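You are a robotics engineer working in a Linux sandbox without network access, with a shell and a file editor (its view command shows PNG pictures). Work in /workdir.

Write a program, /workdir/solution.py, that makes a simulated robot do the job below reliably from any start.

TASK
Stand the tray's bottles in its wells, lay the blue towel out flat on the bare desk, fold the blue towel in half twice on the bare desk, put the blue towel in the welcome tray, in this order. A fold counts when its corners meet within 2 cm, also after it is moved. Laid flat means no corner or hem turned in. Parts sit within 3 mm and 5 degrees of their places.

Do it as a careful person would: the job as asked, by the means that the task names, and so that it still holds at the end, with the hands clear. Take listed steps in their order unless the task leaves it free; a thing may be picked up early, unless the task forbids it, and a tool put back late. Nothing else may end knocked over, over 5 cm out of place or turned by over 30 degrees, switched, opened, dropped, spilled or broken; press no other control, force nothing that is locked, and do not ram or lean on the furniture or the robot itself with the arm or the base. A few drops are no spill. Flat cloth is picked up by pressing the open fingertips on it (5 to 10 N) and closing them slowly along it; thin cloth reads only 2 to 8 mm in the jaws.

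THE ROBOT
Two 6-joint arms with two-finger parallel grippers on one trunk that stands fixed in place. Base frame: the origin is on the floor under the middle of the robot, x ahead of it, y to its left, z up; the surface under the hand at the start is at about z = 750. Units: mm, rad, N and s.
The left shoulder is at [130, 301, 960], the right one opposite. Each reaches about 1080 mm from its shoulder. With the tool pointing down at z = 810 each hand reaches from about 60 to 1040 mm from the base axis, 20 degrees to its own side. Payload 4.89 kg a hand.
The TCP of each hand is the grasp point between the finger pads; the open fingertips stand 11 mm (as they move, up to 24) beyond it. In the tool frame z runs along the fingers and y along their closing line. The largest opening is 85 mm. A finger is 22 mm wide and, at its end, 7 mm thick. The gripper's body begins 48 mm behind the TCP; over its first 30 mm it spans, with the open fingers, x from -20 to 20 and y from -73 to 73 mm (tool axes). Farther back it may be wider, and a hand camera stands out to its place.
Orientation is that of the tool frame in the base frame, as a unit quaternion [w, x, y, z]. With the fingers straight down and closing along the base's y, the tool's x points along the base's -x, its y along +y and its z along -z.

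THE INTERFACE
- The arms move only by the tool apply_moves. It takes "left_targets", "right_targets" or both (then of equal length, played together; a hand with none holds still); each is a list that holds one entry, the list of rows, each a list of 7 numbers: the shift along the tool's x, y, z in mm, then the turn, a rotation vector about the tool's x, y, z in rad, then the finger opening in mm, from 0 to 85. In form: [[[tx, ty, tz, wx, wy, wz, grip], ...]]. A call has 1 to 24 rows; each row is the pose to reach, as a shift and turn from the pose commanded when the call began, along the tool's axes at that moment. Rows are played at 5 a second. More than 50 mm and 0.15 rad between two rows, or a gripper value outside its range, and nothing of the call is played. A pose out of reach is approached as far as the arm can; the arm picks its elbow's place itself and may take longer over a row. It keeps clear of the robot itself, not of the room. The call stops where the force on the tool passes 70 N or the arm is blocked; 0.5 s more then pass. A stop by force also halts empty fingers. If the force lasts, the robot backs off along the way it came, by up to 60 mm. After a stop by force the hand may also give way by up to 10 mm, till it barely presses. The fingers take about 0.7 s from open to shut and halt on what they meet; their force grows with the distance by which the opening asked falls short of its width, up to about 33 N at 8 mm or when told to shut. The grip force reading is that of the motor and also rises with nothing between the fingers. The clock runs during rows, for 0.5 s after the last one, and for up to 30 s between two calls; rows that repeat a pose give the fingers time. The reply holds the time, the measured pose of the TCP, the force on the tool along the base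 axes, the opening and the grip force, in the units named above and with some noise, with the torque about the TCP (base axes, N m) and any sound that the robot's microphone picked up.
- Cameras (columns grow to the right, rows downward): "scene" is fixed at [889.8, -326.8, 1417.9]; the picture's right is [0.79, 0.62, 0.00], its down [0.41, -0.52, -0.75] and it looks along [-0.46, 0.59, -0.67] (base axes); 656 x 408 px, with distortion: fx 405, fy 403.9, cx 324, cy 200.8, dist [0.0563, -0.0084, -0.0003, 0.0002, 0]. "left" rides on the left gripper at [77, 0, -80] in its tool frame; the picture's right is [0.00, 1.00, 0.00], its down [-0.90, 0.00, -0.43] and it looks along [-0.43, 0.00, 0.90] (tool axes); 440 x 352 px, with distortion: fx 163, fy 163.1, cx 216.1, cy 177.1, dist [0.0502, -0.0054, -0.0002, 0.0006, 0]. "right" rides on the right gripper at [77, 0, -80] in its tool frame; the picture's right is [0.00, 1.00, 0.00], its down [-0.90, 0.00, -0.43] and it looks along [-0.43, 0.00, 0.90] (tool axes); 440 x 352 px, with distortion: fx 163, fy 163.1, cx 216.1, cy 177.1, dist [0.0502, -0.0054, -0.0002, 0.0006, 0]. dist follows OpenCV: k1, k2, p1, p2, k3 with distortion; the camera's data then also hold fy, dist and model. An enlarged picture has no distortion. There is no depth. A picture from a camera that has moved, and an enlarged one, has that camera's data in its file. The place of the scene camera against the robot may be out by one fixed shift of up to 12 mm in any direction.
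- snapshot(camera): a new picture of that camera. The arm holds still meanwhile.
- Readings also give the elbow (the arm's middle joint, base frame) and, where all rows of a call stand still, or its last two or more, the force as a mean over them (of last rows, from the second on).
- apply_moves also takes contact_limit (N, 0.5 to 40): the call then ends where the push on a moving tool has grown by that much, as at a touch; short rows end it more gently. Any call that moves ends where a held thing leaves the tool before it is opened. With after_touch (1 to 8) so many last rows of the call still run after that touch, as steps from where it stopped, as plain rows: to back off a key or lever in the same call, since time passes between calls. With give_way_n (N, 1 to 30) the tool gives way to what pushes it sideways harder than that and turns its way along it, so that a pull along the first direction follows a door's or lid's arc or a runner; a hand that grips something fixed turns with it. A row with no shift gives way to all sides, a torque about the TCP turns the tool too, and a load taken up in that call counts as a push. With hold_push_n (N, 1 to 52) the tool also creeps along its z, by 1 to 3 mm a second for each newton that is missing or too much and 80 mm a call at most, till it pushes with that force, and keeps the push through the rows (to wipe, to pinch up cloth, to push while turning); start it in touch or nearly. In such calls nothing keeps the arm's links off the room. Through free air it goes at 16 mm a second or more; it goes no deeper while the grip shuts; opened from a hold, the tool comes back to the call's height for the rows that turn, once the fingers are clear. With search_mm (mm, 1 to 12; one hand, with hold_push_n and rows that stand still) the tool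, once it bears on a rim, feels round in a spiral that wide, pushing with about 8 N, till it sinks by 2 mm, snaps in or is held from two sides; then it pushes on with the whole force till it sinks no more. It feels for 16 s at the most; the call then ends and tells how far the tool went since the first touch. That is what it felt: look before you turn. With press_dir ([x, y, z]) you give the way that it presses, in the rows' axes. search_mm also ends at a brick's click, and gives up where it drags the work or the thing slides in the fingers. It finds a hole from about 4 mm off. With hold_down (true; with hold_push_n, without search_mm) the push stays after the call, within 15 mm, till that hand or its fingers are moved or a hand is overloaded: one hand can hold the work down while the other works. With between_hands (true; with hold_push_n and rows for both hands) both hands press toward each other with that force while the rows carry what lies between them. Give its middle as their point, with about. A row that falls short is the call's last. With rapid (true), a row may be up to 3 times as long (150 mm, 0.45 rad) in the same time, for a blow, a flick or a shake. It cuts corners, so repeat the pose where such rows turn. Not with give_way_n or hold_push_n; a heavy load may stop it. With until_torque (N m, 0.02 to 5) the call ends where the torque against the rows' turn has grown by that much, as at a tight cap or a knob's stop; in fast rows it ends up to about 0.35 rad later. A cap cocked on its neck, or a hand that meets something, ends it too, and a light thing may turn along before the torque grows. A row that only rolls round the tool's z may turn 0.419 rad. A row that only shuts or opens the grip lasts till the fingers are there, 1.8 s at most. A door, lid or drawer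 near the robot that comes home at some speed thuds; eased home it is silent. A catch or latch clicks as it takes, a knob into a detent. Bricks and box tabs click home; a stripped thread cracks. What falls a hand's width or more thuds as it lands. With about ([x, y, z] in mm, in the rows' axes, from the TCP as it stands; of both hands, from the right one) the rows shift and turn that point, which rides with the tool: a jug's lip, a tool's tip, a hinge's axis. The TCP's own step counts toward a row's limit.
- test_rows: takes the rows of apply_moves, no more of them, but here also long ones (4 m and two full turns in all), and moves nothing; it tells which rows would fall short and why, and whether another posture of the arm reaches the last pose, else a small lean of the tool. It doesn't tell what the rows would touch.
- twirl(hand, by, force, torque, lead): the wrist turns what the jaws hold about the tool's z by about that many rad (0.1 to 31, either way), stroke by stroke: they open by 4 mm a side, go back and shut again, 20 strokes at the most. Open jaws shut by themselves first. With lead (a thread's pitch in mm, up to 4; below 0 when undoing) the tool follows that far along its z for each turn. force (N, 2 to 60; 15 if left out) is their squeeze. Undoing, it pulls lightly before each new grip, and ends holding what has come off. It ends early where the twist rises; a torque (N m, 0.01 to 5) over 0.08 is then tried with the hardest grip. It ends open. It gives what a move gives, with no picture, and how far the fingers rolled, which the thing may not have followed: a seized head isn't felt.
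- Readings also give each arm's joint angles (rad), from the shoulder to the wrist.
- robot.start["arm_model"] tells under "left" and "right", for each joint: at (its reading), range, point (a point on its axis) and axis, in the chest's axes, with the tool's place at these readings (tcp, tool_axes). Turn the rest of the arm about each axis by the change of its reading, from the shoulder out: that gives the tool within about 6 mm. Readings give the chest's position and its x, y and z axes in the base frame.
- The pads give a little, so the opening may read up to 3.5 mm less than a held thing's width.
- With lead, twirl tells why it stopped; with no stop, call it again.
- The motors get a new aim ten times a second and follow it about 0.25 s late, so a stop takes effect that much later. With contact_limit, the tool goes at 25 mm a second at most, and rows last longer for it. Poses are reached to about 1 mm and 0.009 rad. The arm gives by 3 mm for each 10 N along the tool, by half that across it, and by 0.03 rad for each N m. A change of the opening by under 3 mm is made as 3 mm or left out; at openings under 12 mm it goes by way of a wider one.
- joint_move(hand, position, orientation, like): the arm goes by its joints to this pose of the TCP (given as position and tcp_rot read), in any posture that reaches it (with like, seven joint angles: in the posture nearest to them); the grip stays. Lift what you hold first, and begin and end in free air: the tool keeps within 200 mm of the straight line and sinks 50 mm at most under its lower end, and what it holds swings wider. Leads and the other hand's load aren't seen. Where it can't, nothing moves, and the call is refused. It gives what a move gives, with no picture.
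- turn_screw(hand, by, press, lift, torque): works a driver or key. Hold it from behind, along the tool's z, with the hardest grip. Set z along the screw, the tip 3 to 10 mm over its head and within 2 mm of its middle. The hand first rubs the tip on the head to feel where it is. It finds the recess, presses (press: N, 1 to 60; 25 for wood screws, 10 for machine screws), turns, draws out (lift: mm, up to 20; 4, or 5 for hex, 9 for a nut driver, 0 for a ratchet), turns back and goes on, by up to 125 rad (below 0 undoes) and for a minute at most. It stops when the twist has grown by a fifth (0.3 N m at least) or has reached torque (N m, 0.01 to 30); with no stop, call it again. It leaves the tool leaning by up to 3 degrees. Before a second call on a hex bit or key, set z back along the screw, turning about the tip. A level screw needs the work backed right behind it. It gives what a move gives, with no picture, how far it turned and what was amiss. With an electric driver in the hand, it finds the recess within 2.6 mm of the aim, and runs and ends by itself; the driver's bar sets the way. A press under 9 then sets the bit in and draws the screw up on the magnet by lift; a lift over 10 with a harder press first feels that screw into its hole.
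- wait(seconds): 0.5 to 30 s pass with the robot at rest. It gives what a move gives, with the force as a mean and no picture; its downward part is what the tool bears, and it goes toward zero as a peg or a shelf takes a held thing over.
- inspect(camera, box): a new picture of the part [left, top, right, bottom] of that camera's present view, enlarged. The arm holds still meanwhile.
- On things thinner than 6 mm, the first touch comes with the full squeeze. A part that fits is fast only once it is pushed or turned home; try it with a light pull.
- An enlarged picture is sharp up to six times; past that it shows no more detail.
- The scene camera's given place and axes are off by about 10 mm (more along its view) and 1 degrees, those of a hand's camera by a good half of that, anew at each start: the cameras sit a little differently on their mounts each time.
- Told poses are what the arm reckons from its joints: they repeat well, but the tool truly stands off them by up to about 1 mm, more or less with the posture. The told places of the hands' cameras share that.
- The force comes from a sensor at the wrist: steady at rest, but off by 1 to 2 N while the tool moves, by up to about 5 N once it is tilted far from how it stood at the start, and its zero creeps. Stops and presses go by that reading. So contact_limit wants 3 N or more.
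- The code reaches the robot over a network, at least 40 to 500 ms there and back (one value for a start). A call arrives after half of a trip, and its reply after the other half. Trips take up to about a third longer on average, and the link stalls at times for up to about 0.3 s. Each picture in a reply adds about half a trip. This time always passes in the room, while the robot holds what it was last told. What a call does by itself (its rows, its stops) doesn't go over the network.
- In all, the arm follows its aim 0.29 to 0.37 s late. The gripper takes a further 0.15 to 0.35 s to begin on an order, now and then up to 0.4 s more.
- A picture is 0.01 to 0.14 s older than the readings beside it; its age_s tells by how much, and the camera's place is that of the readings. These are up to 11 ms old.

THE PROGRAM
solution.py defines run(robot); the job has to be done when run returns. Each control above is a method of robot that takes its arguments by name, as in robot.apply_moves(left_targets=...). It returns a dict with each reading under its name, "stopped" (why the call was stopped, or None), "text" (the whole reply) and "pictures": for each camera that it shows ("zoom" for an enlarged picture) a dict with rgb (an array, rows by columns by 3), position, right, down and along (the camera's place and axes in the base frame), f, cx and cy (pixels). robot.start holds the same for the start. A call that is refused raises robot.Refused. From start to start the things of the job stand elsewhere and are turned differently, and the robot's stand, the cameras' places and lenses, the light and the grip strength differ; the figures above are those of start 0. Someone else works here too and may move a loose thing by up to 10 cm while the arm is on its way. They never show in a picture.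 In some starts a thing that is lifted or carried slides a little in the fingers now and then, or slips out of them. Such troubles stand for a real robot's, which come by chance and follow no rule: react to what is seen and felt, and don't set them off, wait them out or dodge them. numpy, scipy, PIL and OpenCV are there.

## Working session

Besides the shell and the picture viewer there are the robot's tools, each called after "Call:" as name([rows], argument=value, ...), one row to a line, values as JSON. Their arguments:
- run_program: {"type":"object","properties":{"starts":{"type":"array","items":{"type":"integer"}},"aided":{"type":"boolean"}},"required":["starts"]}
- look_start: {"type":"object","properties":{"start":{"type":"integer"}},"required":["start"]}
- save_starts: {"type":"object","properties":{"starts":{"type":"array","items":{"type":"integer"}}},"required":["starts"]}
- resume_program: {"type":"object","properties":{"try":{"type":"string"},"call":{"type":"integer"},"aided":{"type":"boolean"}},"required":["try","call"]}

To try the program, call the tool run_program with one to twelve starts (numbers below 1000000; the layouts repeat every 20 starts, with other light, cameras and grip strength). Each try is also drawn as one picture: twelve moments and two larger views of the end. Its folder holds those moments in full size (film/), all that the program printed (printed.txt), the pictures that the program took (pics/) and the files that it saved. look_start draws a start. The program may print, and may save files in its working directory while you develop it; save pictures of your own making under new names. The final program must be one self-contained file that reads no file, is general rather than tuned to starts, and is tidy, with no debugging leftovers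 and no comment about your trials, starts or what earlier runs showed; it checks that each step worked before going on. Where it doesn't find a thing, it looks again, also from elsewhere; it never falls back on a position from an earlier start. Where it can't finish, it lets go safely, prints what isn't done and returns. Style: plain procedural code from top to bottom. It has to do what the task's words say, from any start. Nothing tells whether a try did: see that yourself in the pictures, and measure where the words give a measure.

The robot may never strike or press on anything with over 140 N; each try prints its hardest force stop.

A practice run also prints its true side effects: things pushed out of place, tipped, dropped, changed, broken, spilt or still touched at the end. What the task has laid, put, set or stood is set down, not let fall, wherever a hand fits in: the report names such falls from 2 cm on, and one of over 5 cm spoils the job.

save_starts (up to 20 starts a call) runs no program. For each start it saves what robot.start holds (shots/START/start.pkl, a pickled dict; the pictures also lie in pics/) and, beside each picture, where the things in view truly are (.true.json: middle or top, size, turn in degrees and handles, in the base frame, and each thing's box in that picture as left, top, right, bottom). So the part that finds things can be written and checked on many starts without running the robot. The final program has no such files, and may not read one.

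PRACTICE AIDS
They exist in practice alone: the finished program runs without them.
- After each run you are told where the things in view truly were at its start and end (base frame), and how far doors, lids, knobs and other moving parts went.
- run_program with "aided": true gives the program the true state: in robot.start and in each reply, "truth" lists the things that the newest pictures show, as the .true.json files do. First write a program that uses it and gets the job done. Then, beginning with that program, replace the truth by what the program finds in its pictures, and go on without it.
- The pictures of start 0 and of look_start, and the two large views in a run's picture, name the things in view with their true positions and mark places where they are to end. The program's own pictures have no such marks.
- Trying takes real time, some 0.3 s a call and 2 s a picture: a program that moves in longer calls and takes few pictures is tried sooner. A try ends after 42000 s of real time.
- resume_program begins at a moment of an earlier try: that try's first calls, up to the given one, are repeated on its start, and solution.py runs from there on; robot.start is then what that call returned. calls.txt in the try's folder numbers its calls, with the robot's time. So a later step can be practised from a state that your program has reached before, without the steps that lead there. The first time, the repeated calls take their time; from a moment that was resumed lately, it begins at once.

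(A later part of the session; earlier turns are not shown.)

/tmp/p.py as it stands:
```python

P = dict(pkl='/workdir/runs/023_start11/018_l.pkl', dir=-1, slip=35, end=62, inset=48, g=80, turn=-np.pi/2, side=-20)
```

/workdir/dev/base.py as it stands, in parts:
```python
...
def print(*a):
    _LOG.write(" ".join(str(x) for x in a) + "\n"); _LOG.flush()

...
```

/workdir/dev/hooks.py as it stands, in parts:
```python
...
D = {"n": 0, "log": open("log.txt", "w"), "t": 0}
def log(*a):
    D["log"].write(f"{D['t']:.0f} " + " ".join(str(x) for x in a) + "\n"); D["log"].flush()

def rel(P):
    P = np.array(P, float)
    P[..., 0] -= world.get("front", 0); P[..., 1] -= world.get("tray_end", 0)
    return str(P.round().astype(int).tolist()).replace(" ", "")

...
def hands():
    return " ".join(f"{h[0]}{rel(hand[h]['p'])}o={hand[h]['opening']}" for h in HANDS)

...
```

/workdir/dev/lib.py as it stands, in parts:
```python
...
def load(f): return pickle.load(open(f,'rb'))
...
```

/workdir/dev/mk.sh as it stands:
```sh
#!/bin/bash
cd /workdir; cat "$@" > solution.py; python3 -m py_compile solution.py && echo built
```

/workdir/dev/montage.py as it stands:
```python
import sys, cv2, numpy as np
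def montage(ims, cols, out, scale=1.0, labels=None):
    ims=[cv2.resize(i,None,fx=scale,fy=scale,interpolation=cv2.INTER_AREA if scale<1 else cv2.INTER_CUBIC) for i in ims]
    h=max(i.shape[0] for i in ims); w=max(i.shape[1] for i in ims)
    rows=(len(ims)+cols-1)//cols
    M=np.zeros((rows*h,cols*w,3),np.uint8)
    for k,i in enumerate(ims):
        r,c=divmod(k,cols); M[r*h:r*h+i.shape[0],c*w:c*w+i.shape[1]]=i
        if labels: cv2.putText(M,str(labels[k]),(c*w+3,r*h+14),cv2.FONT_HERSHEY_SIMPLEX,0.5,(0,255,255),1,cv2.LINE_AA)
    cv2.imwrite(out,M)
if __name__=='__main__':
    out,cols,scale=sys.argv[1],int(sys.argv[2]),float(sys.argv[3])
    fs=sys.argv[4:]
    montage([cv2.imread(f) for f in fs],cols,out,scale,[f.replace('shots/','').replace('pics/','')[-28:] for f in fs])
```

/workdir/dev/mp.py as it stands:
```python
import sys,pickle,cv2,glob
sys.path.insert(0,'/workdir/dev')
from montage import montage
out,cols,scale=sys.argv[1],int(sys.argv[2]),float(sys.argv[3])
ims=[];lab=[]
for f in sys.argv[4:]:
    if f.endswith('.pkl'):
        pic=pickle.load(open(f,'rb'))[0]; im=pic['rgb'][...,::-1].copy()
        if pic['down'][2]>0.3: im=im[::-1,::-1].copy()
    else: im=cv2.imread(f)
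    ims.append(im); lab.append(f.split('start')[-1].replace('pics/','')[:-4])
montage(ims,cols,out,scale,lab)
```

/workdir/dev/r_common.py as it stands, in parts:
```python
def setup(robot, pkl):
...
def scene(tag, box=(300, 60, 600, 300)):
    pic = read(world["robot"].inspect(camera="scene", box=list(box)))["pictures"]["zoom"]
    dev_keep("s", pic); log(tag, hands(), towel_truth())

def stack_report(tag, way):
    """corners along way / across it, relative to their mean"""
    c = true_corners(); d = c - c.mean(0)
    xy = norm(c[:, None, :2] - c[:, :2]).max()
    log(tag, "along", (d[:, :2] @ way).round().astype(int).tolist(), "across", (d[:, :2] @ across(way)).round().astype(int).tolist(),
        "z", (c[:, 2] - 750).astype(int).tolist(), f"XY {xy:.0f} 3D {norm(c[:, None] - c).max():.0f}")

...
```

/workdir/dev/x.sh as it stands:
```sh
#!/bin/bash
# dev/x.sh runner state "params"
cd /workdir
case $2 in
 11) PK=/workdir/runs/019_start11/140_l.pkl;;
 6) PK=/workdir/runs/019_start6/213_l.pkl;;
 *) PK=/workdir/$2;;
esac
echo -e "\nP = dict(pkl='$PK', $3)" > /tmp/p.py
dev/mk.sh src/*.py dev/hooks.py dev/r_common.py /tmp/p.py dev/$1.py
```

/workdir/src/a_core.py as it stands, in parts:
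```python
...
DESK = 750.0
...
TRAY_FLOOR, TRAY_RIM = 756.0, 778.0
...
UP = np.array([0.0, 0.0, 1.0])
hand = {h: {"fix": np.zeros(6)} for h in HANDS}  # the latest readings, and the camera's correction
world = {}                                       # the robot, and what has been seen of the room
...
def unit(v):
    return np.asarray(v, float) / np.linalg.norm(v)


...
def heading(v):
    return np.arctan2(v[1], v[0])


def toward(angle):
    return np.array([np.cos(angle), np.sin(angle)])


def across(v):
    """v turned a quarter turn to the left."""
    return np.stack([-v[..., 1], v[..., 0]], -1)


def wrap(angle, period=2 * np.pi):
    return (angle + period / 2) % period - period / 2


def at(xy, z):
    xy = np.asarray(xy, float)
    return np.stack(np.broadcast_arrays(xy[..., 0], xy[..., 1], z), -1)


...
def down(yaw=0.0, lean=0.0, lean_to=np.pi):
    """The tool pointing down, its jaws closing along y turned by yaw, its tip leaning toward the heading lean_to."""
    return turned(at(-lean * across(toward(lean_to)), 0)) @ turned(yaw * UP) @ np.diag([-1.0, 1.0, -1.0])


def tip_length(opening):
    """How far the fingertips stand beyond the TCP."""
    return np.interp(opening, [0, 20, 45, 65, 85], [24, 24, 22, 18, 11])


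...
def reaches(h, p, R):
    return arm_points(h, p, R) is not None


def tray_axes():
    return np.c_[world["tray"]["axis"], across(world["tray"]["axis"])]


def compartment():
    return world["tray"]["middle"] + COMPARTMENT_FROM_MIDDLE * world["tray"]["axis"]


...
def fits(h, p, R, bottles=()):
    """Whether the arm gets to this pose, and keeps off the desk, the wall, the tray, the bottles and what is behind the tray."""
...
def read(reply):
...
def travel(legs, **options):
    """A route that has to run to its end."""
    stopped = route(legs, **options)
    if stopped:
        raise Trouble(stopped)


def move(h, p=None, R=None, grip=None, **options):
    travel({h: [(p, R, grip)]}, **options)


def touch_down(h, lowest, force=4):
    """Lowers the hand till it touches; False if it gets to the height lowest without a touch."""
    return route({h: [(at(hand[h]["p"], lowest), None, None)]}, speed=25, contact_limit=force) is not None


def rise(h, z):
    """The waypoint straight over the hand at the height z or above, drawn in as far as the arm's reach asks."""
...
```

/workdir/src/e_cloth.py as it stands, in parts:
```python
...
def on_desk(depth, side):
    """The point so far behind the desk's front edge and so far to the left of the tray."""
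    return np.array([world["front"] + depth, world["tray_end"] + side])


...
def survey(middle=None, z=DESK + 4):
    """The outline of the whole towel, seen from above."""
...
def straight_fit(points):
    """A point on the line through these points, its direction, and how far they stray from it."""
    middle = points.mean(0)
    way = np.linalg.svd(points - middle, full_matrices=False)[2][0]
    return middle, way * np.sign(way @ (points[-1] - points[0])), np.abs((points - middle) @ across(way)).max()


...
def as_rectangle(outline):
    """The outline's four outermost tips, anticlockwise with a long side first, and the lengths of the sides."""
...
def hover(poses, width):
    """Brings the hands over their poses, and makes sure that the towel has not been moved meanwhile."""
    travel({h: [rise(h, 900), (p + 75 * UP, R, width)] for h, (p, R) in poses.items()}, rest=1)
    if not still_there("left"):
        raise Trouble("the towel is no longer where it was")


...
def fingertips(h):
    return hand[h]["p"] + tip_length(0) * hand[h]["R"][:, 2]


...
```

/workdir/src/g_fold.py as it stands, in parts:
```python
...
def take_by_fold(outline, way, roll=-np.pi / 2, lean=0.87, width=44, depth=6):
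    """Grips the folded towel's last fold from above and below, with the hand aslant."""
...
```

View /workdir/view/a.png

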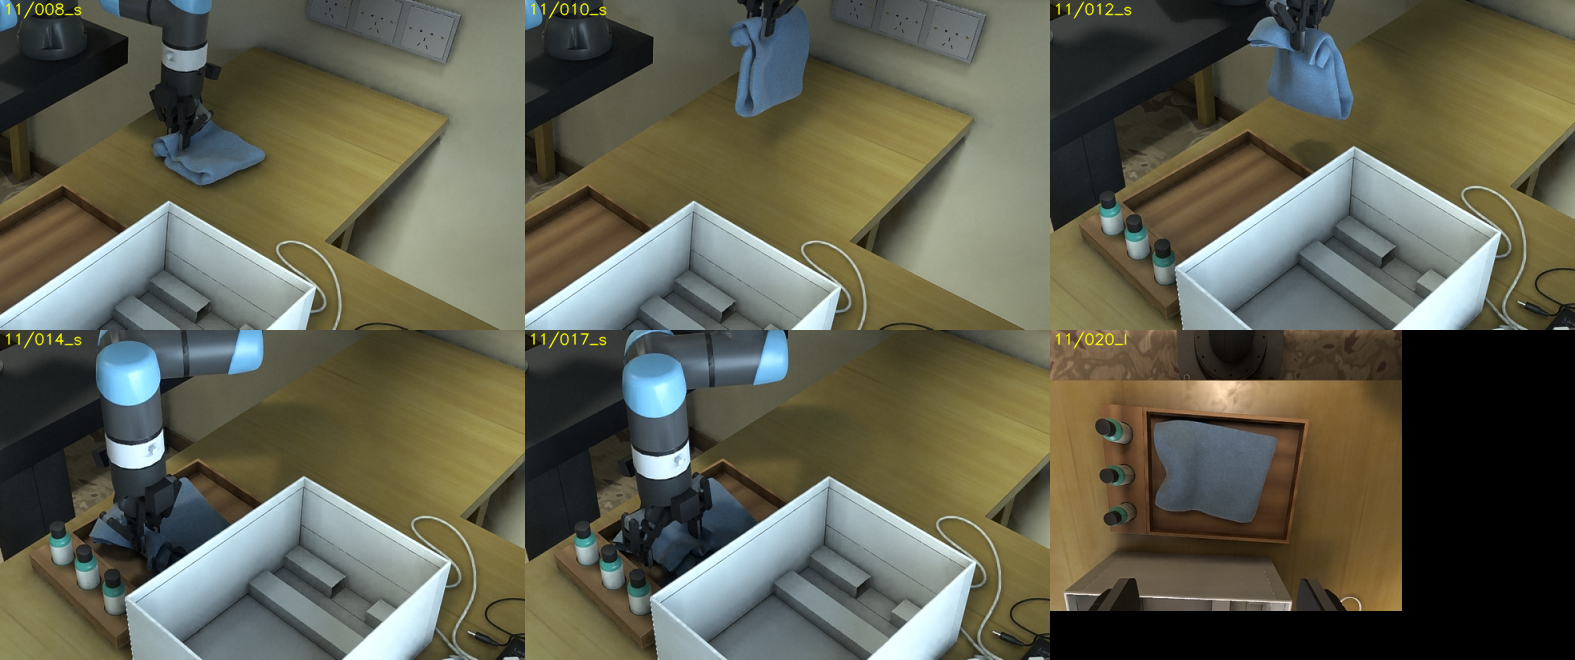

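```bash
cd /workdir; cat > dev/r_tst.py <<'E'

def ask(h, poses):
    p0, R0 = hand[h]["p"], hand[h]["R"]
    rows = [[*R0.T @ (p - p0), *Rotation.from_matrix(R0.T @ R).as_rotvec(), 50] for p, R in poses]
    return world["robot"].test_rows(**{h + "_targets": [np.array(rows).tolist()]})

def run(robot):
    setup(robot, P["pkl"])
    first = True
    for x in (332, 382, 432, 482):
        for y in (200, 300, 400, 500, 600, 700):
            out = []
            for psi in (-0.9, -0.6, -0.3, 0, 0.3, 0.6, 0.9):
                R = down(psi + np.pi / 2, 0.9, psi)
                p = np.array([x, y, 758]) - 22 * R[:, 2]
                r = ask("left", [(np.array([x + 150, y, 950]), down(np.pi / 2)), (p + [60, 0, 120], R), (p, R)])
                if first: log({k: v for k, v in r.items()}); first = False
                t = r["text"]
                out.append(("." if not r.get("short") and "short" not in t else "X") + ("" if reaches("left", p, R) else "m"))
                D.setdefault("texts", []).append((x, y, psi, t))
            log(x, y, *out)
    pickle.dump(D["texts"], open("texts.pkl", "wb"))
E
dev/x.sh r_tst runs/023_start11/018_l.pkl ""
```

```text
built
```

Call:
resume_program(try="023_start11", call=158, aided=true)

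```text
start 11: the program ran to its end; ended at 393 s after 168 calls; force stops 0; side effects: none; picture: runs/030_start11/film.png
truly, at the start (base frame, mm): welcome tray middle [497.0, -68.0, 764.0], turned -94.0 degrees; mouthwash bottle middle [484.0, 38.0, 798.0], turned -94.0 degrees; mouthwash bottle middle [524.0, -37.0, 798.0], turned -94.0 degrees; mouthwash bottle middle [479.0, -106.0, 798.0], turned -94.0 degrees; blue towel middle [510.0, 312.0, 770.0], its own corners [[518.0, 358.0, 753.0], [584.0, 251.0, 754.0], [512.0, 190.0, 762.0], [403.0, 392.0, 753.0]], 31% lying open; bare desk top [565.0, 144.0, 750.0], turned -90.0 degrees; welcome tray top [499.0, -35.0, 756.0], turned -94.0 degrees; white box middle [762.0, -100.0, 825.0], turned -93.0 degrees; thick USB cable middle [870.0, 116.0, 759.0]
truly, at the end (base frame, mm): welcome tray middle [497.0, -68.0, 764.0], turned -94.0 degrees; mouthwash bottle middle [424.0, -196.0, 798.0], turned -102.0 degrees; mouthwash bottle middle [488.0, -201.0, 798.0], turned -86.0 degrees; mouthwash bottle middle [551.0, -205.0, 798.0], turned -99.0 degrees; blue towel middle [516.0, 357.0, 763.0], its own corners [[423.0, 432.0, 764.0], [427.0, 421.0, 758.0], [434.0, 435.0, 753.0], [425.0, 437.0, 768.0]], 25% lying open; bare desk top [565.0, 144.0, 750.0], turned -90.0 degrees; welcome tray top [499.0, -35.0, 756.0], turned -94.0 degrees
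```

```bash
cd /workdir; cat runs/030_start11/log.txt | cut -c1-600; python3 -c "
import pickle
T=pickle.load(open('runs/030_start11/texts.pkl','rb'))
for t in T[::11]: print(t[:3], t[3][:330])"
```

```text
364 {'stopped': None, 'text': "left hand would fall short: row 2, 3 (row 2: the arm would meet the robot's body; short by 24.0 mm and 0.244 rad; no clear posture reaches the last pose from here; it does with the tool turned by [-0.105, 0.122, -0.209] rad about the base axes)", 'left hand would fall short': "row 2, 3 (row 2: the arm would meet the robot's body; short by 24.0 mm and 0.244 rad; no clear posture reaches the last pose from here; it does with the tool turned by [-0.105, 0.122, -0.209] rad about the base axes)", 'truth': [{'name': 'welcome tray', 'centre': [497.0, -68.0, 764.0], 'siz
364 332 200 Xm Xm Xm X . .m X
364 332 300 Xm Xm Xm Xm Xm X Xm
364 332 400 Xm Xm Xm Xm Xm Xm Xm
364 332 500 . Xm Xm Xm Xm Xm Xm
364 332 600 . . Xm Xm Xm Xm Xm
364 332 700 . . . . Xm Xm Xm
364 382 200 Xm Xm Xm X . . Xm
364 382 300 Xm Xm Xm Xm X . .m
364 382 400 Xm Xm Xm Xm Xm Xm X
364 382 500 . Xm Xm Xm Xm Xm Xm
364 382 600 . . Xm Xm Xm Xm Xm
364 382 700 . . . . Xm Xm X
364 432 200 Xm X X X . . Xm
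364 432 300 Xm Xm Xm Xm X . .m
364 432 400 . Xm Xm Xm Xm X .
364 432 500 . . Xm Xm Xm Xm X
364 432 600 . . . Xm Xm X X
364 432 700 . . . . X X X
364 482 200 . X . . . . .m
364 482 300 . X X X . . .
364 482 400 . Xm Xm X X . .
364 482 500 . . Xm Xm X X .
364 482 600 . . . X X X .
364 482 700 . . . . . X .
(332, 200, -0.9) left hand would fall short: row 2, 3 (row 2: the arm would meet the robot's body; short by 24.0 mm and 0.244 rad; no clear posture reaches the last pose from here; it does with the tool turned by [-0.105, 0.122, -0.209] rad about the base axes)
(332, 300, 0.3) left hand would fall short: row 2, 3 (row 2: the arm would meet the robot's body; short by 30.0 mm and 0.262 rad; another posture of the arm reaches the last pose)
(332, 500, -0.6) left hand would fall short: row 3 (row 3: the arm would meet the robot's body; short by 115.0 mm and 0.0 rad; another posture of the arm reaches the last pose)
(332, 600, 0.6) left hand would fall short: row 2, 3 (row 2: the arm would meet the robot's body; short by 37.0 mm and 0.367 rad; no clear posture reaches the last pose from here; it does with the tool turned by [-0.017, 0.436, 0.297] rad about the base axes)
(382, 200, -0.3) left hand would fall short: row 3 (row 3: the arm would meet the robot's body; short by 134.0 mm and 0.017 rad; another posture of the arm reaches the last pose)
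(382, 300, 0.9) every row is in reach
(382, 500, 0) left hand would fall short: row 2, 3 (row 2: the arm would meet the robot's body; short by 29.0 mm and 0.227 rad; no clear posture reaches the last pose from here; it does with the tool turned by [-0.157, 0.0, -0.209] rad about the base axes)
(382, 700, -0.9) every row is in reach
(432, 200, 0.3) every row is in reach
(432, 400, -0.6) left hand would fall short: row 3 (row 3: the arm would meet the robot's body; short by 116.0 mm and 0.0 rad; another posture of the arm reaches the last pose)
(432, 500, 0.6) left hand would fall short: row 3 (row 3: the arm would meet the robot's body; short by 92.0 mm and 0.0 rad; another posture of the arm reaches the last pose)
(432, 700, -0.3) every row is in reach
(482, 200, 0.9) every row is in reach
(482, 400, 0) left hand would fall short: row 3 (row 3: the arm would meet the robot's body; short by 67.0 mm and 0.0 rad; another posture of the arm reaches the last pose)
(482, 600, -0.9) every row is in reach
(482, 700, 0.3) every row is in reach
```

```bash
cd /workdir; cat > dev/r_t3.py <<'E'

def side_frame(outline, way):
    """middle of the long side that faces this way, and its outward normal"""
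    corners = as_rectangle(outline)[0]
    i = max((0, 2), key=lambda i: (corners[i] + corners[i + 1]) @ way)
    a, b = corners[i], corners[i + 1]
    out = -across(unit(b - a))
    offsets = outline - (a + b) / 2
    near = offsets[(np.abs(offsets @ across(out)) < 50) & (offsets @ out > -40)]
    mid, d, _ = straight_fit(near)
    d = across(d) * np.sign(across(d) @ out)
    return (a + b) / 2 + out * (mid @ out), d

def scoop(point, out, roll, lean=0.87, width=50, depth=12):
    R = down(heading(-out) + roll, lean, heading(-out))
    lower = R[:, 1] * -np.sign(R[2, 1])
    p = at(point - depth * out, DESK + 1.5) - tip_length(width) * R[:, 2] - (width / 2 + 7) * lower
    start = p + at((depth + 20) * out, 0)
    hover({"left": (start, R)}, width)
    move("left", start + 15 * UP)
    touch_down("left", start[2] - 6)
    log("touch", (hand["left"]["p"] - start).round(1))
    move("left", hand["left"]["p"] + P.get("ease", 2) * UP)
    move("left", hand["left"]["p"] + p - start, speed=40)
    scene("scooped"); stack_report("scooped", toward(0))
    move("left", grip=0, rest=2)
    scene("gripped"); stack_report("gripped", toward(0))

def run(robot):
    setup(robot, P["pkl"])
    outline = survey(on_desk(170, 250), DESK + 10)
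    stack_report("before", toward(0))
    point, out = side_frame(outline, np.array([0, -1]))
    log(rel(point), out.round(2))
    point = point + P.get("side", 0) * across(out)
    roll = P.get("roll", -np.pi / 2)
    scoop(point, out, roll, P.get("slant", 0.87), P.get("g", 50), P.get("depth", 12))
    way = across(world["tray"]["axis"]); way = -way * np.sign(way[0])
    lean = P.get("lean", 0.87)
    def go(path, **k):
        legs = []
        for xy, z, w, l in path:
            R = down(heading(-w) + roll, l, heading(-w))
            legs.append((at(xy, z) - 24 * R[:, 2], R, None))
        travel({"left": legs}, speed=120, **k)
    tip = fingertips("left")[:2]
    go([(tip - 25 * out, DESK + 80, out, 0.87), (tip - 90 * out, DESK + 170, out, lean), (tip - 100 * out, DESK + 270, out, lean)])
    end = compartment() + P.get("end", 55) * way
    start = end - (125 + P["slip"]) * way
    go([(start, DESK + 270, way, lean), (start, TRAY_FLOOR + 170 + P.get("up", 0), way, lean)], rest=3)
    scene("hang", (200, 100, 500, 340)); stack_report("hang", way)
    last = P.get("last", lean)
    go([(start + P["slip"] * 1.2 * way, TRAY_FLOOR + 120 + P.get("up", 0), way, lean), (end - 45 * way, TRAY_FLOOR + 65, way, (lean + last) / 2), (end, TRAY_FLOOR + 28 + P.get("up", 0), way, last)])
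    scene("laid", (200, 100, 500, 340)); stack_report("laid", way)
    move("left", grip=36, rest=3)
    move("left", hand["left"]["p"] - 60 * hand["left"]["R"][:, 2], speed=80)
    travel({"left": [rise("left", 950)]})
    outline = survey(compartment(), TRAY_FLOOR + 10)
    stack_report("RESULT", way)
    log(P, as_rectangle(outline)[1].round(), ((as_rectangle(outline)[0] - compartment()) @ tray_axes()).round().tolist())
E
dev/x.sh r_t3 runs/023_start11/018_l.pkl "slip=25, last=0.7"
```

```text
built
```

Call:
resume_program(try="023_start11", call=158, aided=true)

```text
start 11: the program ran to its end; ended at 401 s after 22 calls; force stops 0; side effects: none; picture: runs/031_start11/film.png
truly, at the start (base frame, mm): welcome tray middle [497.0, -68.0, 764.0], turned -94.0 degrees; mouthwash bottle middle [484.0, 38.0, 798.0], turned -94.0 degrees; mouthwash bottle middle [524.0, -37.0, 798.0], turned -94.0 degrees; mouthwash bottle middle [479.0, -106.0, 798.0], turned -94.0 degrees; blue towel middle [510.0, 312.0, 770.0], its own corners [[518.0, 358.0, 753.0], [584.0, 251.0, 754.0], [512.0, 190.0, 762.0], [403.0, 392.0, 753.0]], 31% lying open; bare desk top [565.0, 144.0, 750.0], turned -90.0 degrees; welcome tray top [499.0, -35.0, 756.0], turned -94.0 degrees; white box middle [762.0, -100.0, 825.0], turned -93.0 degrees; thick USB cable middle [870.0, 116.0, 759.0]
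truly, at the end (base frame, mm): welcome tray middle [497.0, -68.0, 764.0], turned -94.0 degrees; mouthwash bottle middle [424.0, -196.0, 798.0], turned -102.0 degrees; mouthwash bottle middle [488.0, -201.0, 798.0], turned -86.0 degrees; mouthwash bottle middle [551.0, -205.0, 798.0], turned -99.0 degrees; blue towel middle [508.0, -39.0, 777.0], its own corners [[576.0, 40.0, 773.0], [569.0, 38.0, 764.0], [567.0, 39.0, 759.0], [581.0, 34.0, 780.0]], 22% lying open; bare desk top [565.0, 144.0, 750.0], turned -90.0 degrees; welcome tray top [499.0, -35.0, 756.0], turned -94.0 degrees; white box middle [762.0, -100.0, 825.0], turned -93.0 degrees
```

```bash
cd /workdir; cat runs/031_start11/log.txt | cut -c1-500; python3 dev/mp.py view/a.png 3 0.8 runs/031_start11/*_s.pkl $(ls runs/031_start11/*_l.pkl | tail -1)
```

```text
366 survey 30 open 0.25 top 782 [[83,331,764],[87,320,758],[94,334,753],[85,336,768]] SPREAD 19
366 before along [-4, 0, 7, -2] across [1, -10, 4, 6] z [14, 8, 3, 18] XY 16 3D 19
366 [169,181] [-0.03 -1.  ]
369 still [0. 0.]
372 touch [-0.1 -0.2 -2.3]
375 scooped l[169,197,790]o=50.4 r[119,-580,1041]o=85.2 open 0.25 top 782 [[83,331,764],[87,320,758],[94,334,753],[85,336,768]] SPREAD 19
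375 scooped along [-4, 0, 7, -2] across [1, -10, 4, 6] z [14, 8, 3, 18] XY 16 3D 19
378 gripped l[169,198,790]o=6.8 r[119,-580,1041]o=85.2 open 0.25 top 797 [[84,337,763],[88,326,758],[95,340,753],[86,342,768]] SPREAD 19
378 gripped along [-4, 0, 7, -2] across [1, -10, 4, 6] z [13, 8, 3, 18] XY 16 3D 19
388 hang l[236,-144,942]o=6.4 r[119,-580,1041]o=85.2 open 0.12 top 949 [[299,-76,818],[273,-86,792],[223,-79,770],[306,-82,828]]
388 hang along [-23, 2, 52, -31] across [-6, 5, 2, -1] z [68, 42, 20, 78] XY 83 3D 101
391 laid l[89,-134,802]o=6.4 r[119,-580,1041]o=85.2 open 0.21 top 816 [[234,-61,773],[229,-64,765],[227,-62,759],[239,-67,782]] SPREAD 26
391 laid along [-2, 3, 5, -7] across [-3, 1, -1, 3] z [23, 15, 9, 32] XY 13 3D 26
401 survey 18 open 0.22 top 807 [[236,-61,773],[229,-63,764],[227,-62,759],[241,-67,780]] SPREAD 26
401 RESULT along [-3, 4, 6, -8] across [-2, 0, -1, 3] z [23, 14, 9, 30] XY 15 3D 26
401 {'pkl': '/workdir/runs/023_start11/018_l.pkl', 'slip': 25, 'last': 0.7} [117. 132. 155.  91.] [[-55.0, 58.0], [-81.0, -56.0], [49.0, -81.0], [35.0, 74.0]]
```

View /workdir/view/a.png

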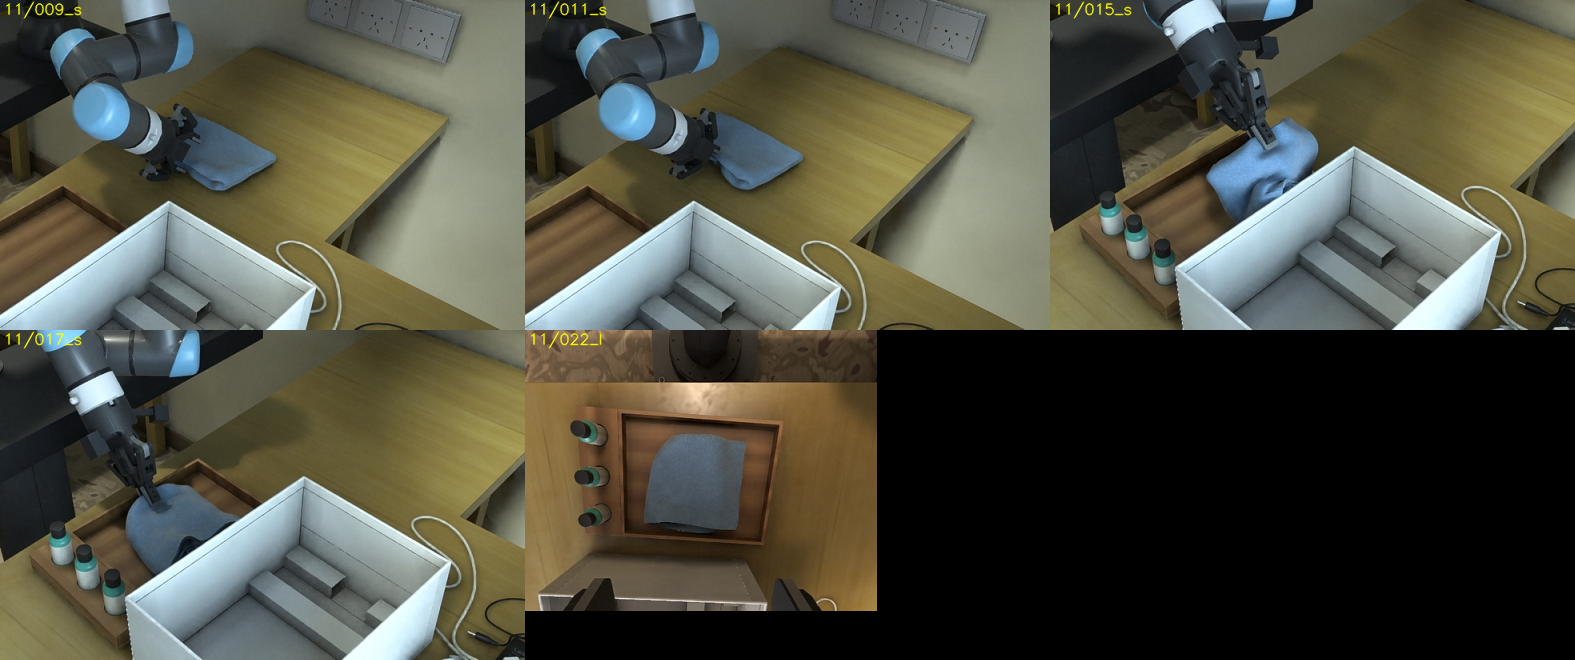

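```bash
cd /workdir; python3 - <<'E'
s=open('dev/r_t3.py').read()
s=s.replace('''    scene("scooped"); stack_report("scooped", toward(0))
''','')
s=s.replace('''    scene("gripped"); stack_report("gripped", toward(0))
''','''    log("gripped", hands())
''')
s=s.replace('''(tip - 90 * out, DESK + 170, out, lean), (tip - 100 * out, DESK + 270, out, lean)])''','''(tip - 90 * out, DESK + 170, out, lean), (tip - 100 * out, DESK + 270, out, lean)], rest=2)
    scene("lifted"); stack_report("lifted", out)''')
s=s.replace('''(end - 45 * way, TRAY_FLOOR + 65, way, (lean + last) / 2), (end, TRAY_FLOOR + 28 + P.get("up", 0), way, last)])''','''], rest=1)
    scene("touched", (200, 100, 500, 340)); stack_report("touched", way)
    go([(end - 45 * way, TRAY_FLOOR + 65, way, (lean + last) / 2), (end, TRAY_FLOOR + 28 + P.get("up", 0), way, last)])''')
open('dev/r_t3.py','w').write(s)
E
dev/x.sh r_t3 runs/023_start11/018_l.pkl "slip=25, last=0.7, lean=-0.3"
```

```text
built
```

Call:
resume_program(try="023_start11", call=158, aided=true)

```text
start 11: the program ran to its end; ended at 404 s after 23 calls; force stops 0; side effects: none; picture: runs/032_start11/film.png
truly, at the start (base frame, mm): welcome tray middle [497.0, -68.0, 764.0], turned -94.0 degrees; mouthwash bottle middle [484.0, 38.0, 798.0], turned -94.0 degrees; mouthwash bottle middle [524.0, -37.0, 798.0], turned -94.0 degrees; mouthwash bottle middle [479.0, -106.0, 798.0], turned -94.0 degrees; blue towel middle [510.0, 312.0, 770.0], its own corners [[518.0, 358.0, 753.0], [584.0, 251.0, 754.0], [512.0, 190.0, 762.0], [403.0, 392.0, 753.0]], 31% lying open; bare desk top [565.0, 144.0, 750.0], turned -90.0 degrees; welcome tray top [499.0, -35.0, 756.0], turned -94.0 degrees; white box middle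 [762.0, -100.0, 825.0], turned -93.0 degrees; thick USB cable middle [870.0, 116.0, 759.0]
truly, at the end (base frame, mm): welcome tray middle [497.0, -68.0, 764.0], turned -94.0 degrees; mouthwash bottle middle [424.0, -196.0, 798.0], turned -102.0 degrees; mouthwash bottle middle [488.0, -201.0, 798.0], turned -86.0 degrees; mouthwash bottle middle [551.0, -205.0, 798.0], turned -99.0 degrees; blue towel middle [502.0, -43.0, 772.0], its own corners [[579.0, 48.0, 759.0], [562.0, 41.0, 759.0], [542.0, 35.0, 759.0], [582.0, 40.0, 764.0]], 25% lying open; bare desk top [565.0, 144.0, 750.0], turned -90.0 degrees; welcome tray top [499.0, -35.0, 756.0], turned -94.0 degrees; white box middle [762.0, -100.0, 825.0], turned -93.0 degrees
```

```bash
cd /workdir; R=$(ls -d runs/* | tail -1); cat $R/log.txt | cut -c1-500; python3 dev/mp.py view/a.png 3 0.8 $R/*_s.pkl $(ls $R/*_l.pkl | tail -1)
```

```text
366 survey 30 open 0.25 top 782 [[83,331,764],[87,320,758],[94,334,753],[85,336,768]] SPREAD 19
366 before along [-4, 0, 7, -2] across [1, -10, 4, 6] z [14, 8, 3, 18] XY 16 3D 19
366 [169,181] [-0.03 -1.  ]
369 still [0. 0.]
372 touch [ 0.3  0.3 -1.8]
377 gripped l[170,198,790]o=6.4 r[119,-580,1041]o=85.2
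382 lifted l[174,323,1042]o=6.4 r[119,-580,1041]o=85.2 open 0.13 top 1043 [[105,327,879],[98,312,888],[103,258,872],[111,337,883]]
382 lifted along [-19, -3, 51, -29] across [0, -6, 0, 6] z [129, 138, 122, 133] XY 79 3D 80
390 hang l[262,-146,949]o=6.4 r[119,-580,1041]o=85.2 open 0.12 top 948 [[277,-72,790],[251,-67,795],[204,-72,777],[305,-134,796]]
390 hang along [-17, 10, 56, -49] across [-15, -19, -10, 44] z [40, 45, 27, 46] XY 119 3D 120
391 touched l[230,-144,899]o=6.4 r[119,-580,1041]o=85.2 open 0.14 top 898 [[291,-99,780],[232,-69,759],[202,-67,759],[295,-116,773]] PAIRS 30
391 touched along [-37, 24, 54, -42] across [9, -17, -17, 25] z [30, 9, 9, 23] XY 105 3D 106
394 laid l[90,-134,803]o=6.4 r[119,-580,1041]o=85.2 open 0.24 top 819 [[238,-56,759],[221,-60,759],[202,-66,759],[236,-161,791]]
394 laid along [-12, 5, 24, -17] across [-31, -25, -18, 74] z [9, 9, 9, 41] XY 105 3D 110
404 survey 21 open 0.25 top 800 [[239,-53,759],[222,-60,759],[202,-66,759],[242,-61,764]] SPREAD 41
404 RESULT along [-12, 4, 24, -16] across [-8, 0, 8, 0] z [9, 9, 9, 14] XY 40 3D 41
404 {'pkl': '/workdir/runs/023_start11/018_l.pkl', 'slip': 25, 'last': 0.7, 'lean': -0.3} [192.  99. 183. 104.] [[-101.0, -46.0], [91.0, -32.0], [89.0, 67.0], [-94.0, 58.0]]
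```

View /workdir/view/a.png

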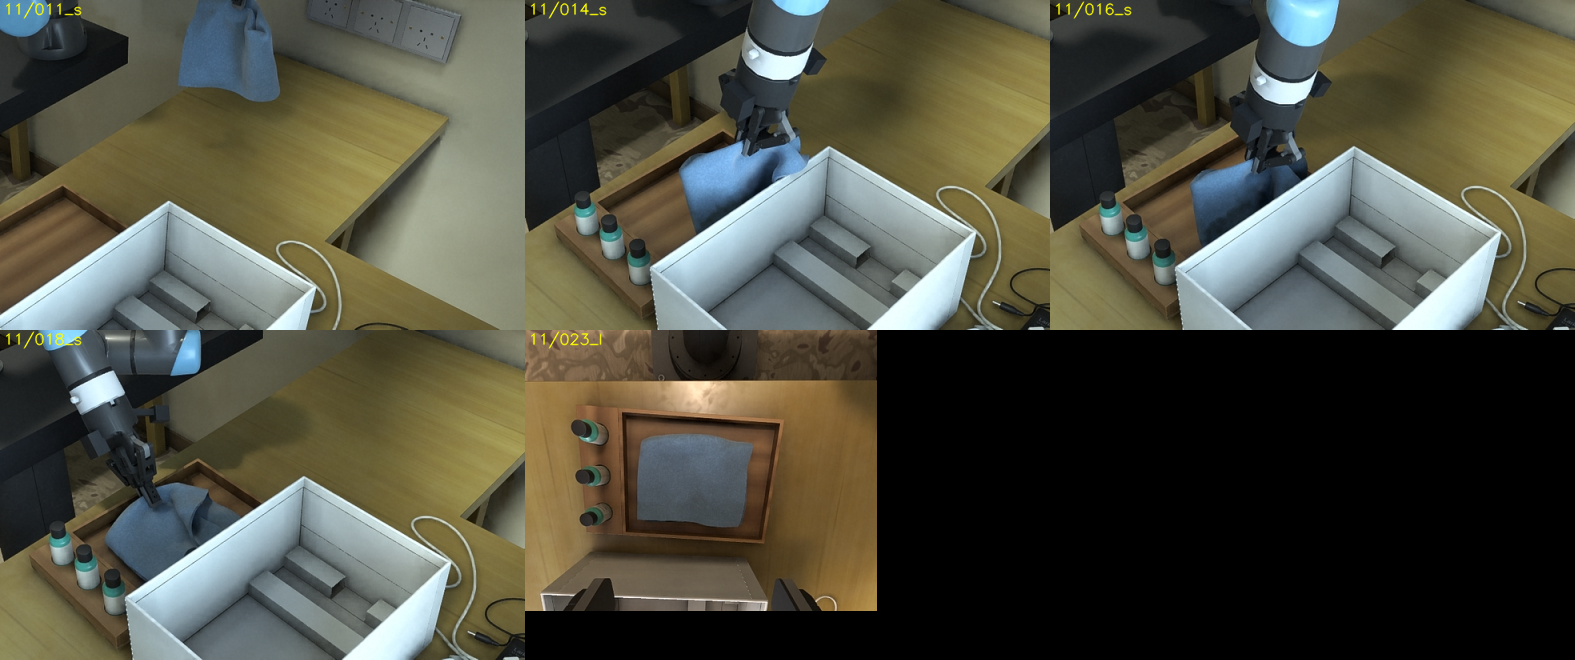

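```bash
cd /workdir; cat > dev/r_t4.py <<'E'

def run(robot):
    setup(robot, P["pkl"])
    outline = survey(on_desk(170, 250), DESK + 10)
    stack_report("before", toward(0))
    take_by_fold(outline, toward(0), np.pi / 2)
    way = -world["tray"]["axis"]
    def go(path, **k):
        legs = []
        for xy, z, w, l in path:
            R = down(heading(w) + np.pi / 2, l, heading(-w))
            legs.append((at(xy, z) - 24 * R[:, 2], R, None))
        travel({"left": legs}, speed=P.get("speed", 100), **k)
    tip = fingertips("left")[:2]
    L = 120
    centre = tip - L * toward(0)
    line = lambda s: compartment() + s * way
    path = []
    z = DESK + 28
    for _ in range(60):
        head = unit(tip - centre)
        s = (tip - compartment()) @ way
        aim = line((centre - compartment()) @ way + 2.0 * L)
        turn = np.clip(wrap(heading(aim - centre) - heading(head)) * 3, -1.1, 1.1)
        tip = tip + 12 * toward(heading(head) + turn)
        centre = tip - L * unit(tip - centre)
        path.append((tip, z, unit(tip - centre), 0.87))
        if s > -215: break
    log("turn", rel([p[0] for p in path[::3]]), np.degrees(heading(path[-1][2])).round())
    go(path)
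    scene("turned", (250, 80, 550, 320)); stack_report("turned", path[-1][2])
    end = P.get("end", 78)
    h = P.get("h", 55)
    go([(line(-160), DESK + h, way, 0.87), (line(-20), DESK + h, way, 0.8)])
    scene("half", (200, 100, 500, 340)); stack_report("half", way)
    go([(line(end - 25), DESK + h, way, 0.5), (line(end), TRAY_FLOOR + 35, way, P.get("last", 0.35))])
    scene("laid", (200, 100, 500, 340)); stack_report("laid", way)
    move("left", grip=28, rest=3)
    move("left", hand["left"]["p"] - 60 * hand["left"]["R"][:, 2], speed=80)
    travel({"left": [rise("left", 950)]})
    outline = survey(compartment(), TRAY_FLOOR + 10)
    stack_report("RESULT", way)
    log(P, as_rectangle(outline)[1].round(), ((as_rectangle(outline)[0] - compartment()) @ tray_axes()).round().tolist())
E
cat > dev/last.sh <<'E'
#!/bin/bash
cd /workdir; R=$(ls -d runs/* | tail -1); grep -v " still " $R/log.txt | cut -c1-${1:-330}; python3 dev/mp.py view/a.png 3 0.75 $(ls $R/*_s.pkl 2>/dev/null) $(ls $R/*_l.pkl | tail -1)
E
chmod +x dev/last.sh
dev/x.sh r_t4 runs/023_start11/018_l.pkl ""
```

```text
built
```

Call:
resume_program(try="023_start11", call=158, aided=true)

```text
start 11: the program crashed; ended at 382 s after 10 calls; force stops 0; side effects: wel towel is still touched; picture: runs/033_start11/film.png
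truly, at the start (base frame, mm): welcome tray middle [497.0, -68.0, 764.0], turned -94.0 degrees; mouthwash bottle middle [484.0, 38.0, 798.0], turned -94.0 degrees; mouthwash bottle middle [524.0, -37.0, 798.0], turned -94.0 degrees; mouthwash bottle middle [479.0, -106.0, 798.0], turned -94.0 degrees; blue towel middle [510.0, 312.0, 770.0], its own corners [[518.0, 358.0, 753.0], [584.0, 251.0, 754.0], [512.0, 190.0, 762.0], [403.0, 392.0, 753.0]], 31% lying open; bare desk top [565.0, 144.0, 750.0], turned -90.0 degrees; welcome tray top [499.0, -35.0, 756.0], turned -94.0 degrees; white box middle [762.0, -100.0, 825.0], turned -93.0 degrees; thick USB cable middle [870.0, 116.0, 759.0]
truly, at the end (base frame, mm): welcome tray middle [497.0, -68.0, 764.0], turned -94.0 degrees; mouthwash bottle middle [424.0, -196.0, 798.0], turned -102.0 degrees; mouthwash bottle middle [488.0, -201.0, 798.0], turned -86.0 degrees; mouthwash bottle middle [551.0, -205.0, 798.0], turned -99.0 degrees; blue towel middle [553.0, 279.0, 765.0], its own corners [[567.0, 399.0, 764.0], [560.0, 389.0, 758.0], [576.0, 391.0, 753.0], [572.0, 397.0, 768.0]], 25% lying open; bare desk top [565.0, 144.0, 750.0], turned -90.0 degrees; welcome tray top [499.0, -35.0, 756.0], turned -94.0 degrees; thick USB cable middle [870.0, 116.0, 759.0]; battery charger plug middle [939.0, 99.0, 755.0], turned 100.0 degrees; white box middle [755.0, -125.0, 825.0], turned -89.0 degrees; battery charger cord middle [971.0, 152.0, 761.0]; camera base middle [934.0, 5.0, 760.0], turned -128.0 degrees; thick USB cable USB-A plug middle [986.0, 60.0, 784.0], turned -45.0 degrees; battery charger middle [993.0, 69.0, 765.0], turned 178.0 degrees; thick USB cable USB-C plug middle [927.0, -68.0, 753.0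], turned -145.0 degrees; bottle cap middle [964.0, -32.0, 764.0], turned 127.0 degrees
Traceback (most recent call last):
  File "solution.py", line 1255, in run
    go(path)
    ~~^^^^^^
  File "solution.py", line 1238, in go
    travel({"left": legs}, speed=P.get("speed", 100), **k)
    ~~~~~~^^^^^^^^^^^^^^^^^^^^^^^^^^^^^^^^^^^^^^^^^^^^^^^^
  File "solution.py", line 193, in travel
    raise Trouble(stopped)
<run_path>.Trouble: stopped in row 15 (left hand): the arm was blocked; the commanded pose is now the measured one
```

```bash
cd /workdir; dev/last.sh
```

```text
366 survey 30 open 0.25 top 782 [[83,331,764],[87,320,758],[94,334,753],[85,336,768]] SPREAD 19
366 before along [-4, 0, 7, -2] across [1, -10, 4, 6] z [14, 8, 3, 18] XY 16 3D 19
378 fold gripped l[273,254,788]o=8.0 r[119,-580,1041]o=85.2 open 0.25 top 786 [[83,331,764],[87,320,758],[94,334,753],[86,335,768]] SPREAD 18
378 turn [[261,244],[271,209],[273,174],[265,138],[249,106],[226,79]] -87.0
382 STOP stopped in row 15 (left hand): the arm was blocked; the commanded pose is now the measured one l[261,95,793]o=8.0 r[119,-580,1041]o=85.2
```

View /workdir/view/a.png

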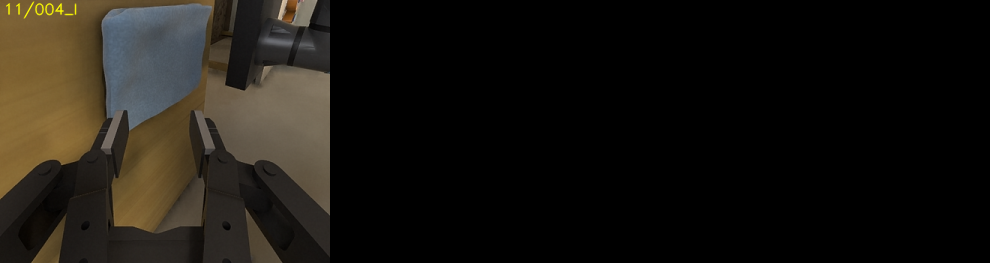

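```bash
cd /workdir; python3 - <<'E'
s=open('dev/r_t4.py').read()
s=s.replace('''        legs = []
        for xy, z, w, l in path:
            R = down(heading(w) + np.pi / 2, l, heading(-w))
            legs.append((at(xy, z) - 24 * R[:, 2], R, None))
''','''        def pose(xy, z, w, l):
            R = down(heading(w) + np.pi / 2, l, heading(-w))
            return at(xy, z) - 24 * R[:, 2], R
        leans = [next((l for l in np.arange(top, 0, -0.05) if fits("left", *pose(xy, z, w, l + 0.05))), 0) for xy, z, w, top in path]
        leans = [min(l + 0.06 * abs(i - j) for j, l in enumerate(leans)) if len(path) > 4 else leans[i] for i in range(len(leans))]
        log("leans", np.round(leans, 2).tolist())
        legs = [(*pose(xy, z, w, l), None) for (xy, z, w, _), l in zip(path, leans)]
''')
open('dev/r_t4.py','w').write(s)
E
dev/x.sh r_t4 runs/023_start11/018_l.pkl "last=0.5"
```

```text
built
```

Call:
resume_program(try="023_start11", call=158, aided=true)

```text
start 11: the program ran to its end; ended at 396 s after 20 calls; force stops 0; side effects: none; picture: runs/034_start11/film.png
truly, at the start (base frame, mm): welcome tray middle [497.0, -68.0, 764.0], turned -94.0 degrees; mouthwash bottle middle [484.0, 38.0, 798.0], turned -94.0 degrees; mouthwash bottle middle [524.0, -37.0, 798.0], turned -94.0 degrees; mouthwash bottle middle [479.0, -106.0, 798.0], turned -94.0 degrees; blue towel middle [510.0, 312.0, 770.0], its own corners [[518.0, 358.0, 753.0], [584.0, 251.0, 754.0], [512.0, 190.0, 762.0], [403.0, 392.0, 753.0]], 31% lying open; bare desk top [565.0, 144.0, 750.0], turned -90.0 degrees; welcome tray top [499.0, -35.0, 756.0], turned -94.0 degrees; white box middle [762.0, -100.0, 825.0], turned -93.0 degrees; thick USB cable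 middle [870.0, 116.0, 759.0]
truly, at the end (base frame, mm): welcome tray middle [497.0, -68.0, 764.0], turned -94.0 degrees; mouthwash bottle middle [424.0, -196.0, 798.0], turned -102.0 degrees; mouthwash bottle middle [488.0, -201.0, 798.0], turned -86.0 degrees; mouthwash bottle middle [551.0, -205.0, 798.0], turned -99.0 degrees; blue towel middle [498.0, -45.0, 768.0], its own corners [[576.0, 48.0, 770.0], [564.0, 47.0, 764.0], [577.0, 37.0, 759.0], [581.0, 39.0, 771.0]], 26% lying open; bare desk top [565.0, 144.0, 750.0], turned -90.0 degrees; welcome tray top [499.0, -35.0, 756.0], turned -94.0 degrees; white box middle [762.0, -100.0, 825.0], turned -93.0 degrees
```

```bash
cd /workdir; dev/last.sh
```

```text
366 survey 30 open 0.25 top 782 [[83,331,764],[87,320,758],[94,334,753],[85,336,768]] SPREAD 19
366 before along [-4, 0, 7, -2] across [1, -10, 4, 6] z [14, 8, 3, 18] XY 16 3D 19
378 fold gripped l[273,254,788]o=8.0 r[119,-580,1041]o=85.2 open 0.25 top 786 [[83,331,764],[87,320,758],[94,334,753],[86,335,768]] SPREAD 18
378 turn [[261,244],[271,209],[273,174],[265,138],[249,106],[226,79]] -87.0
378 leans [0.87, 0.87, 0.87, 0.87, 0.87, 0.87, 0.84, 0.78, 0.72, 0.67, 0.62, 0.58, 0.52, 0.47, 0.42, 0.47, 0.53, 0.57]
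383 turned l[210,49,798]o=7.6 r[119,-580,1041]o=85.2 open 0.25 top 794 [[278,237,764],[267,233,758],[282,226,753],[282,233,768]] SPREAD 18
383 turned along [-5, -1, 7, 0] across [1, -10, 4, 5] z [14, 8, 3, 18] XY 17 3D 18
383 leans [0.87, 0.8]
386 half l[158,-137,822]o=7.2 r[119,-580,1041]o=85.2 open 0.23 top 819 [[245,38,767],[234,34,757],[248,25,753],[252,26,777]] SPREAD 28
386 half along [-7, -2, 6, 4] across [0, -11, 4, 8] z [17, 7, 3, 27] XY 20 3D 28
386 leans [0.5, 0.05]
389 laid l[154,-217,815]o=6.8 r[119,-580,1041]o=85.2 open 0.23 top 809 [[236,-53,770],[223,-54,764],[237,-63,759],[241,-61,771]] SPREAD 21
389 laid along [-5, -3, 5, 3] across [1, -11, 3, 7] z [20, 14, 9, 21] XY 19 3D 21
396 survey 24 open 0.26 top 792 [[236,-53,770],[224,-54,764],[237,-64,759],[241,-62,771]] SPREAD 20
396 RESULT along [-5, -4, 6, 3] across [1, -11, 3, 7] z [20, 14, 9, 21] XY 19 3D 20
396 {'pkl': '/workdir/runs/023_start11/018_l.pkl', 'last': 0.5} [200. 111. 199. 119.] [[-108.0, -54.0], [91.0, -42.0], [95.0, 69.0], [-105.0, 65.0]]
```

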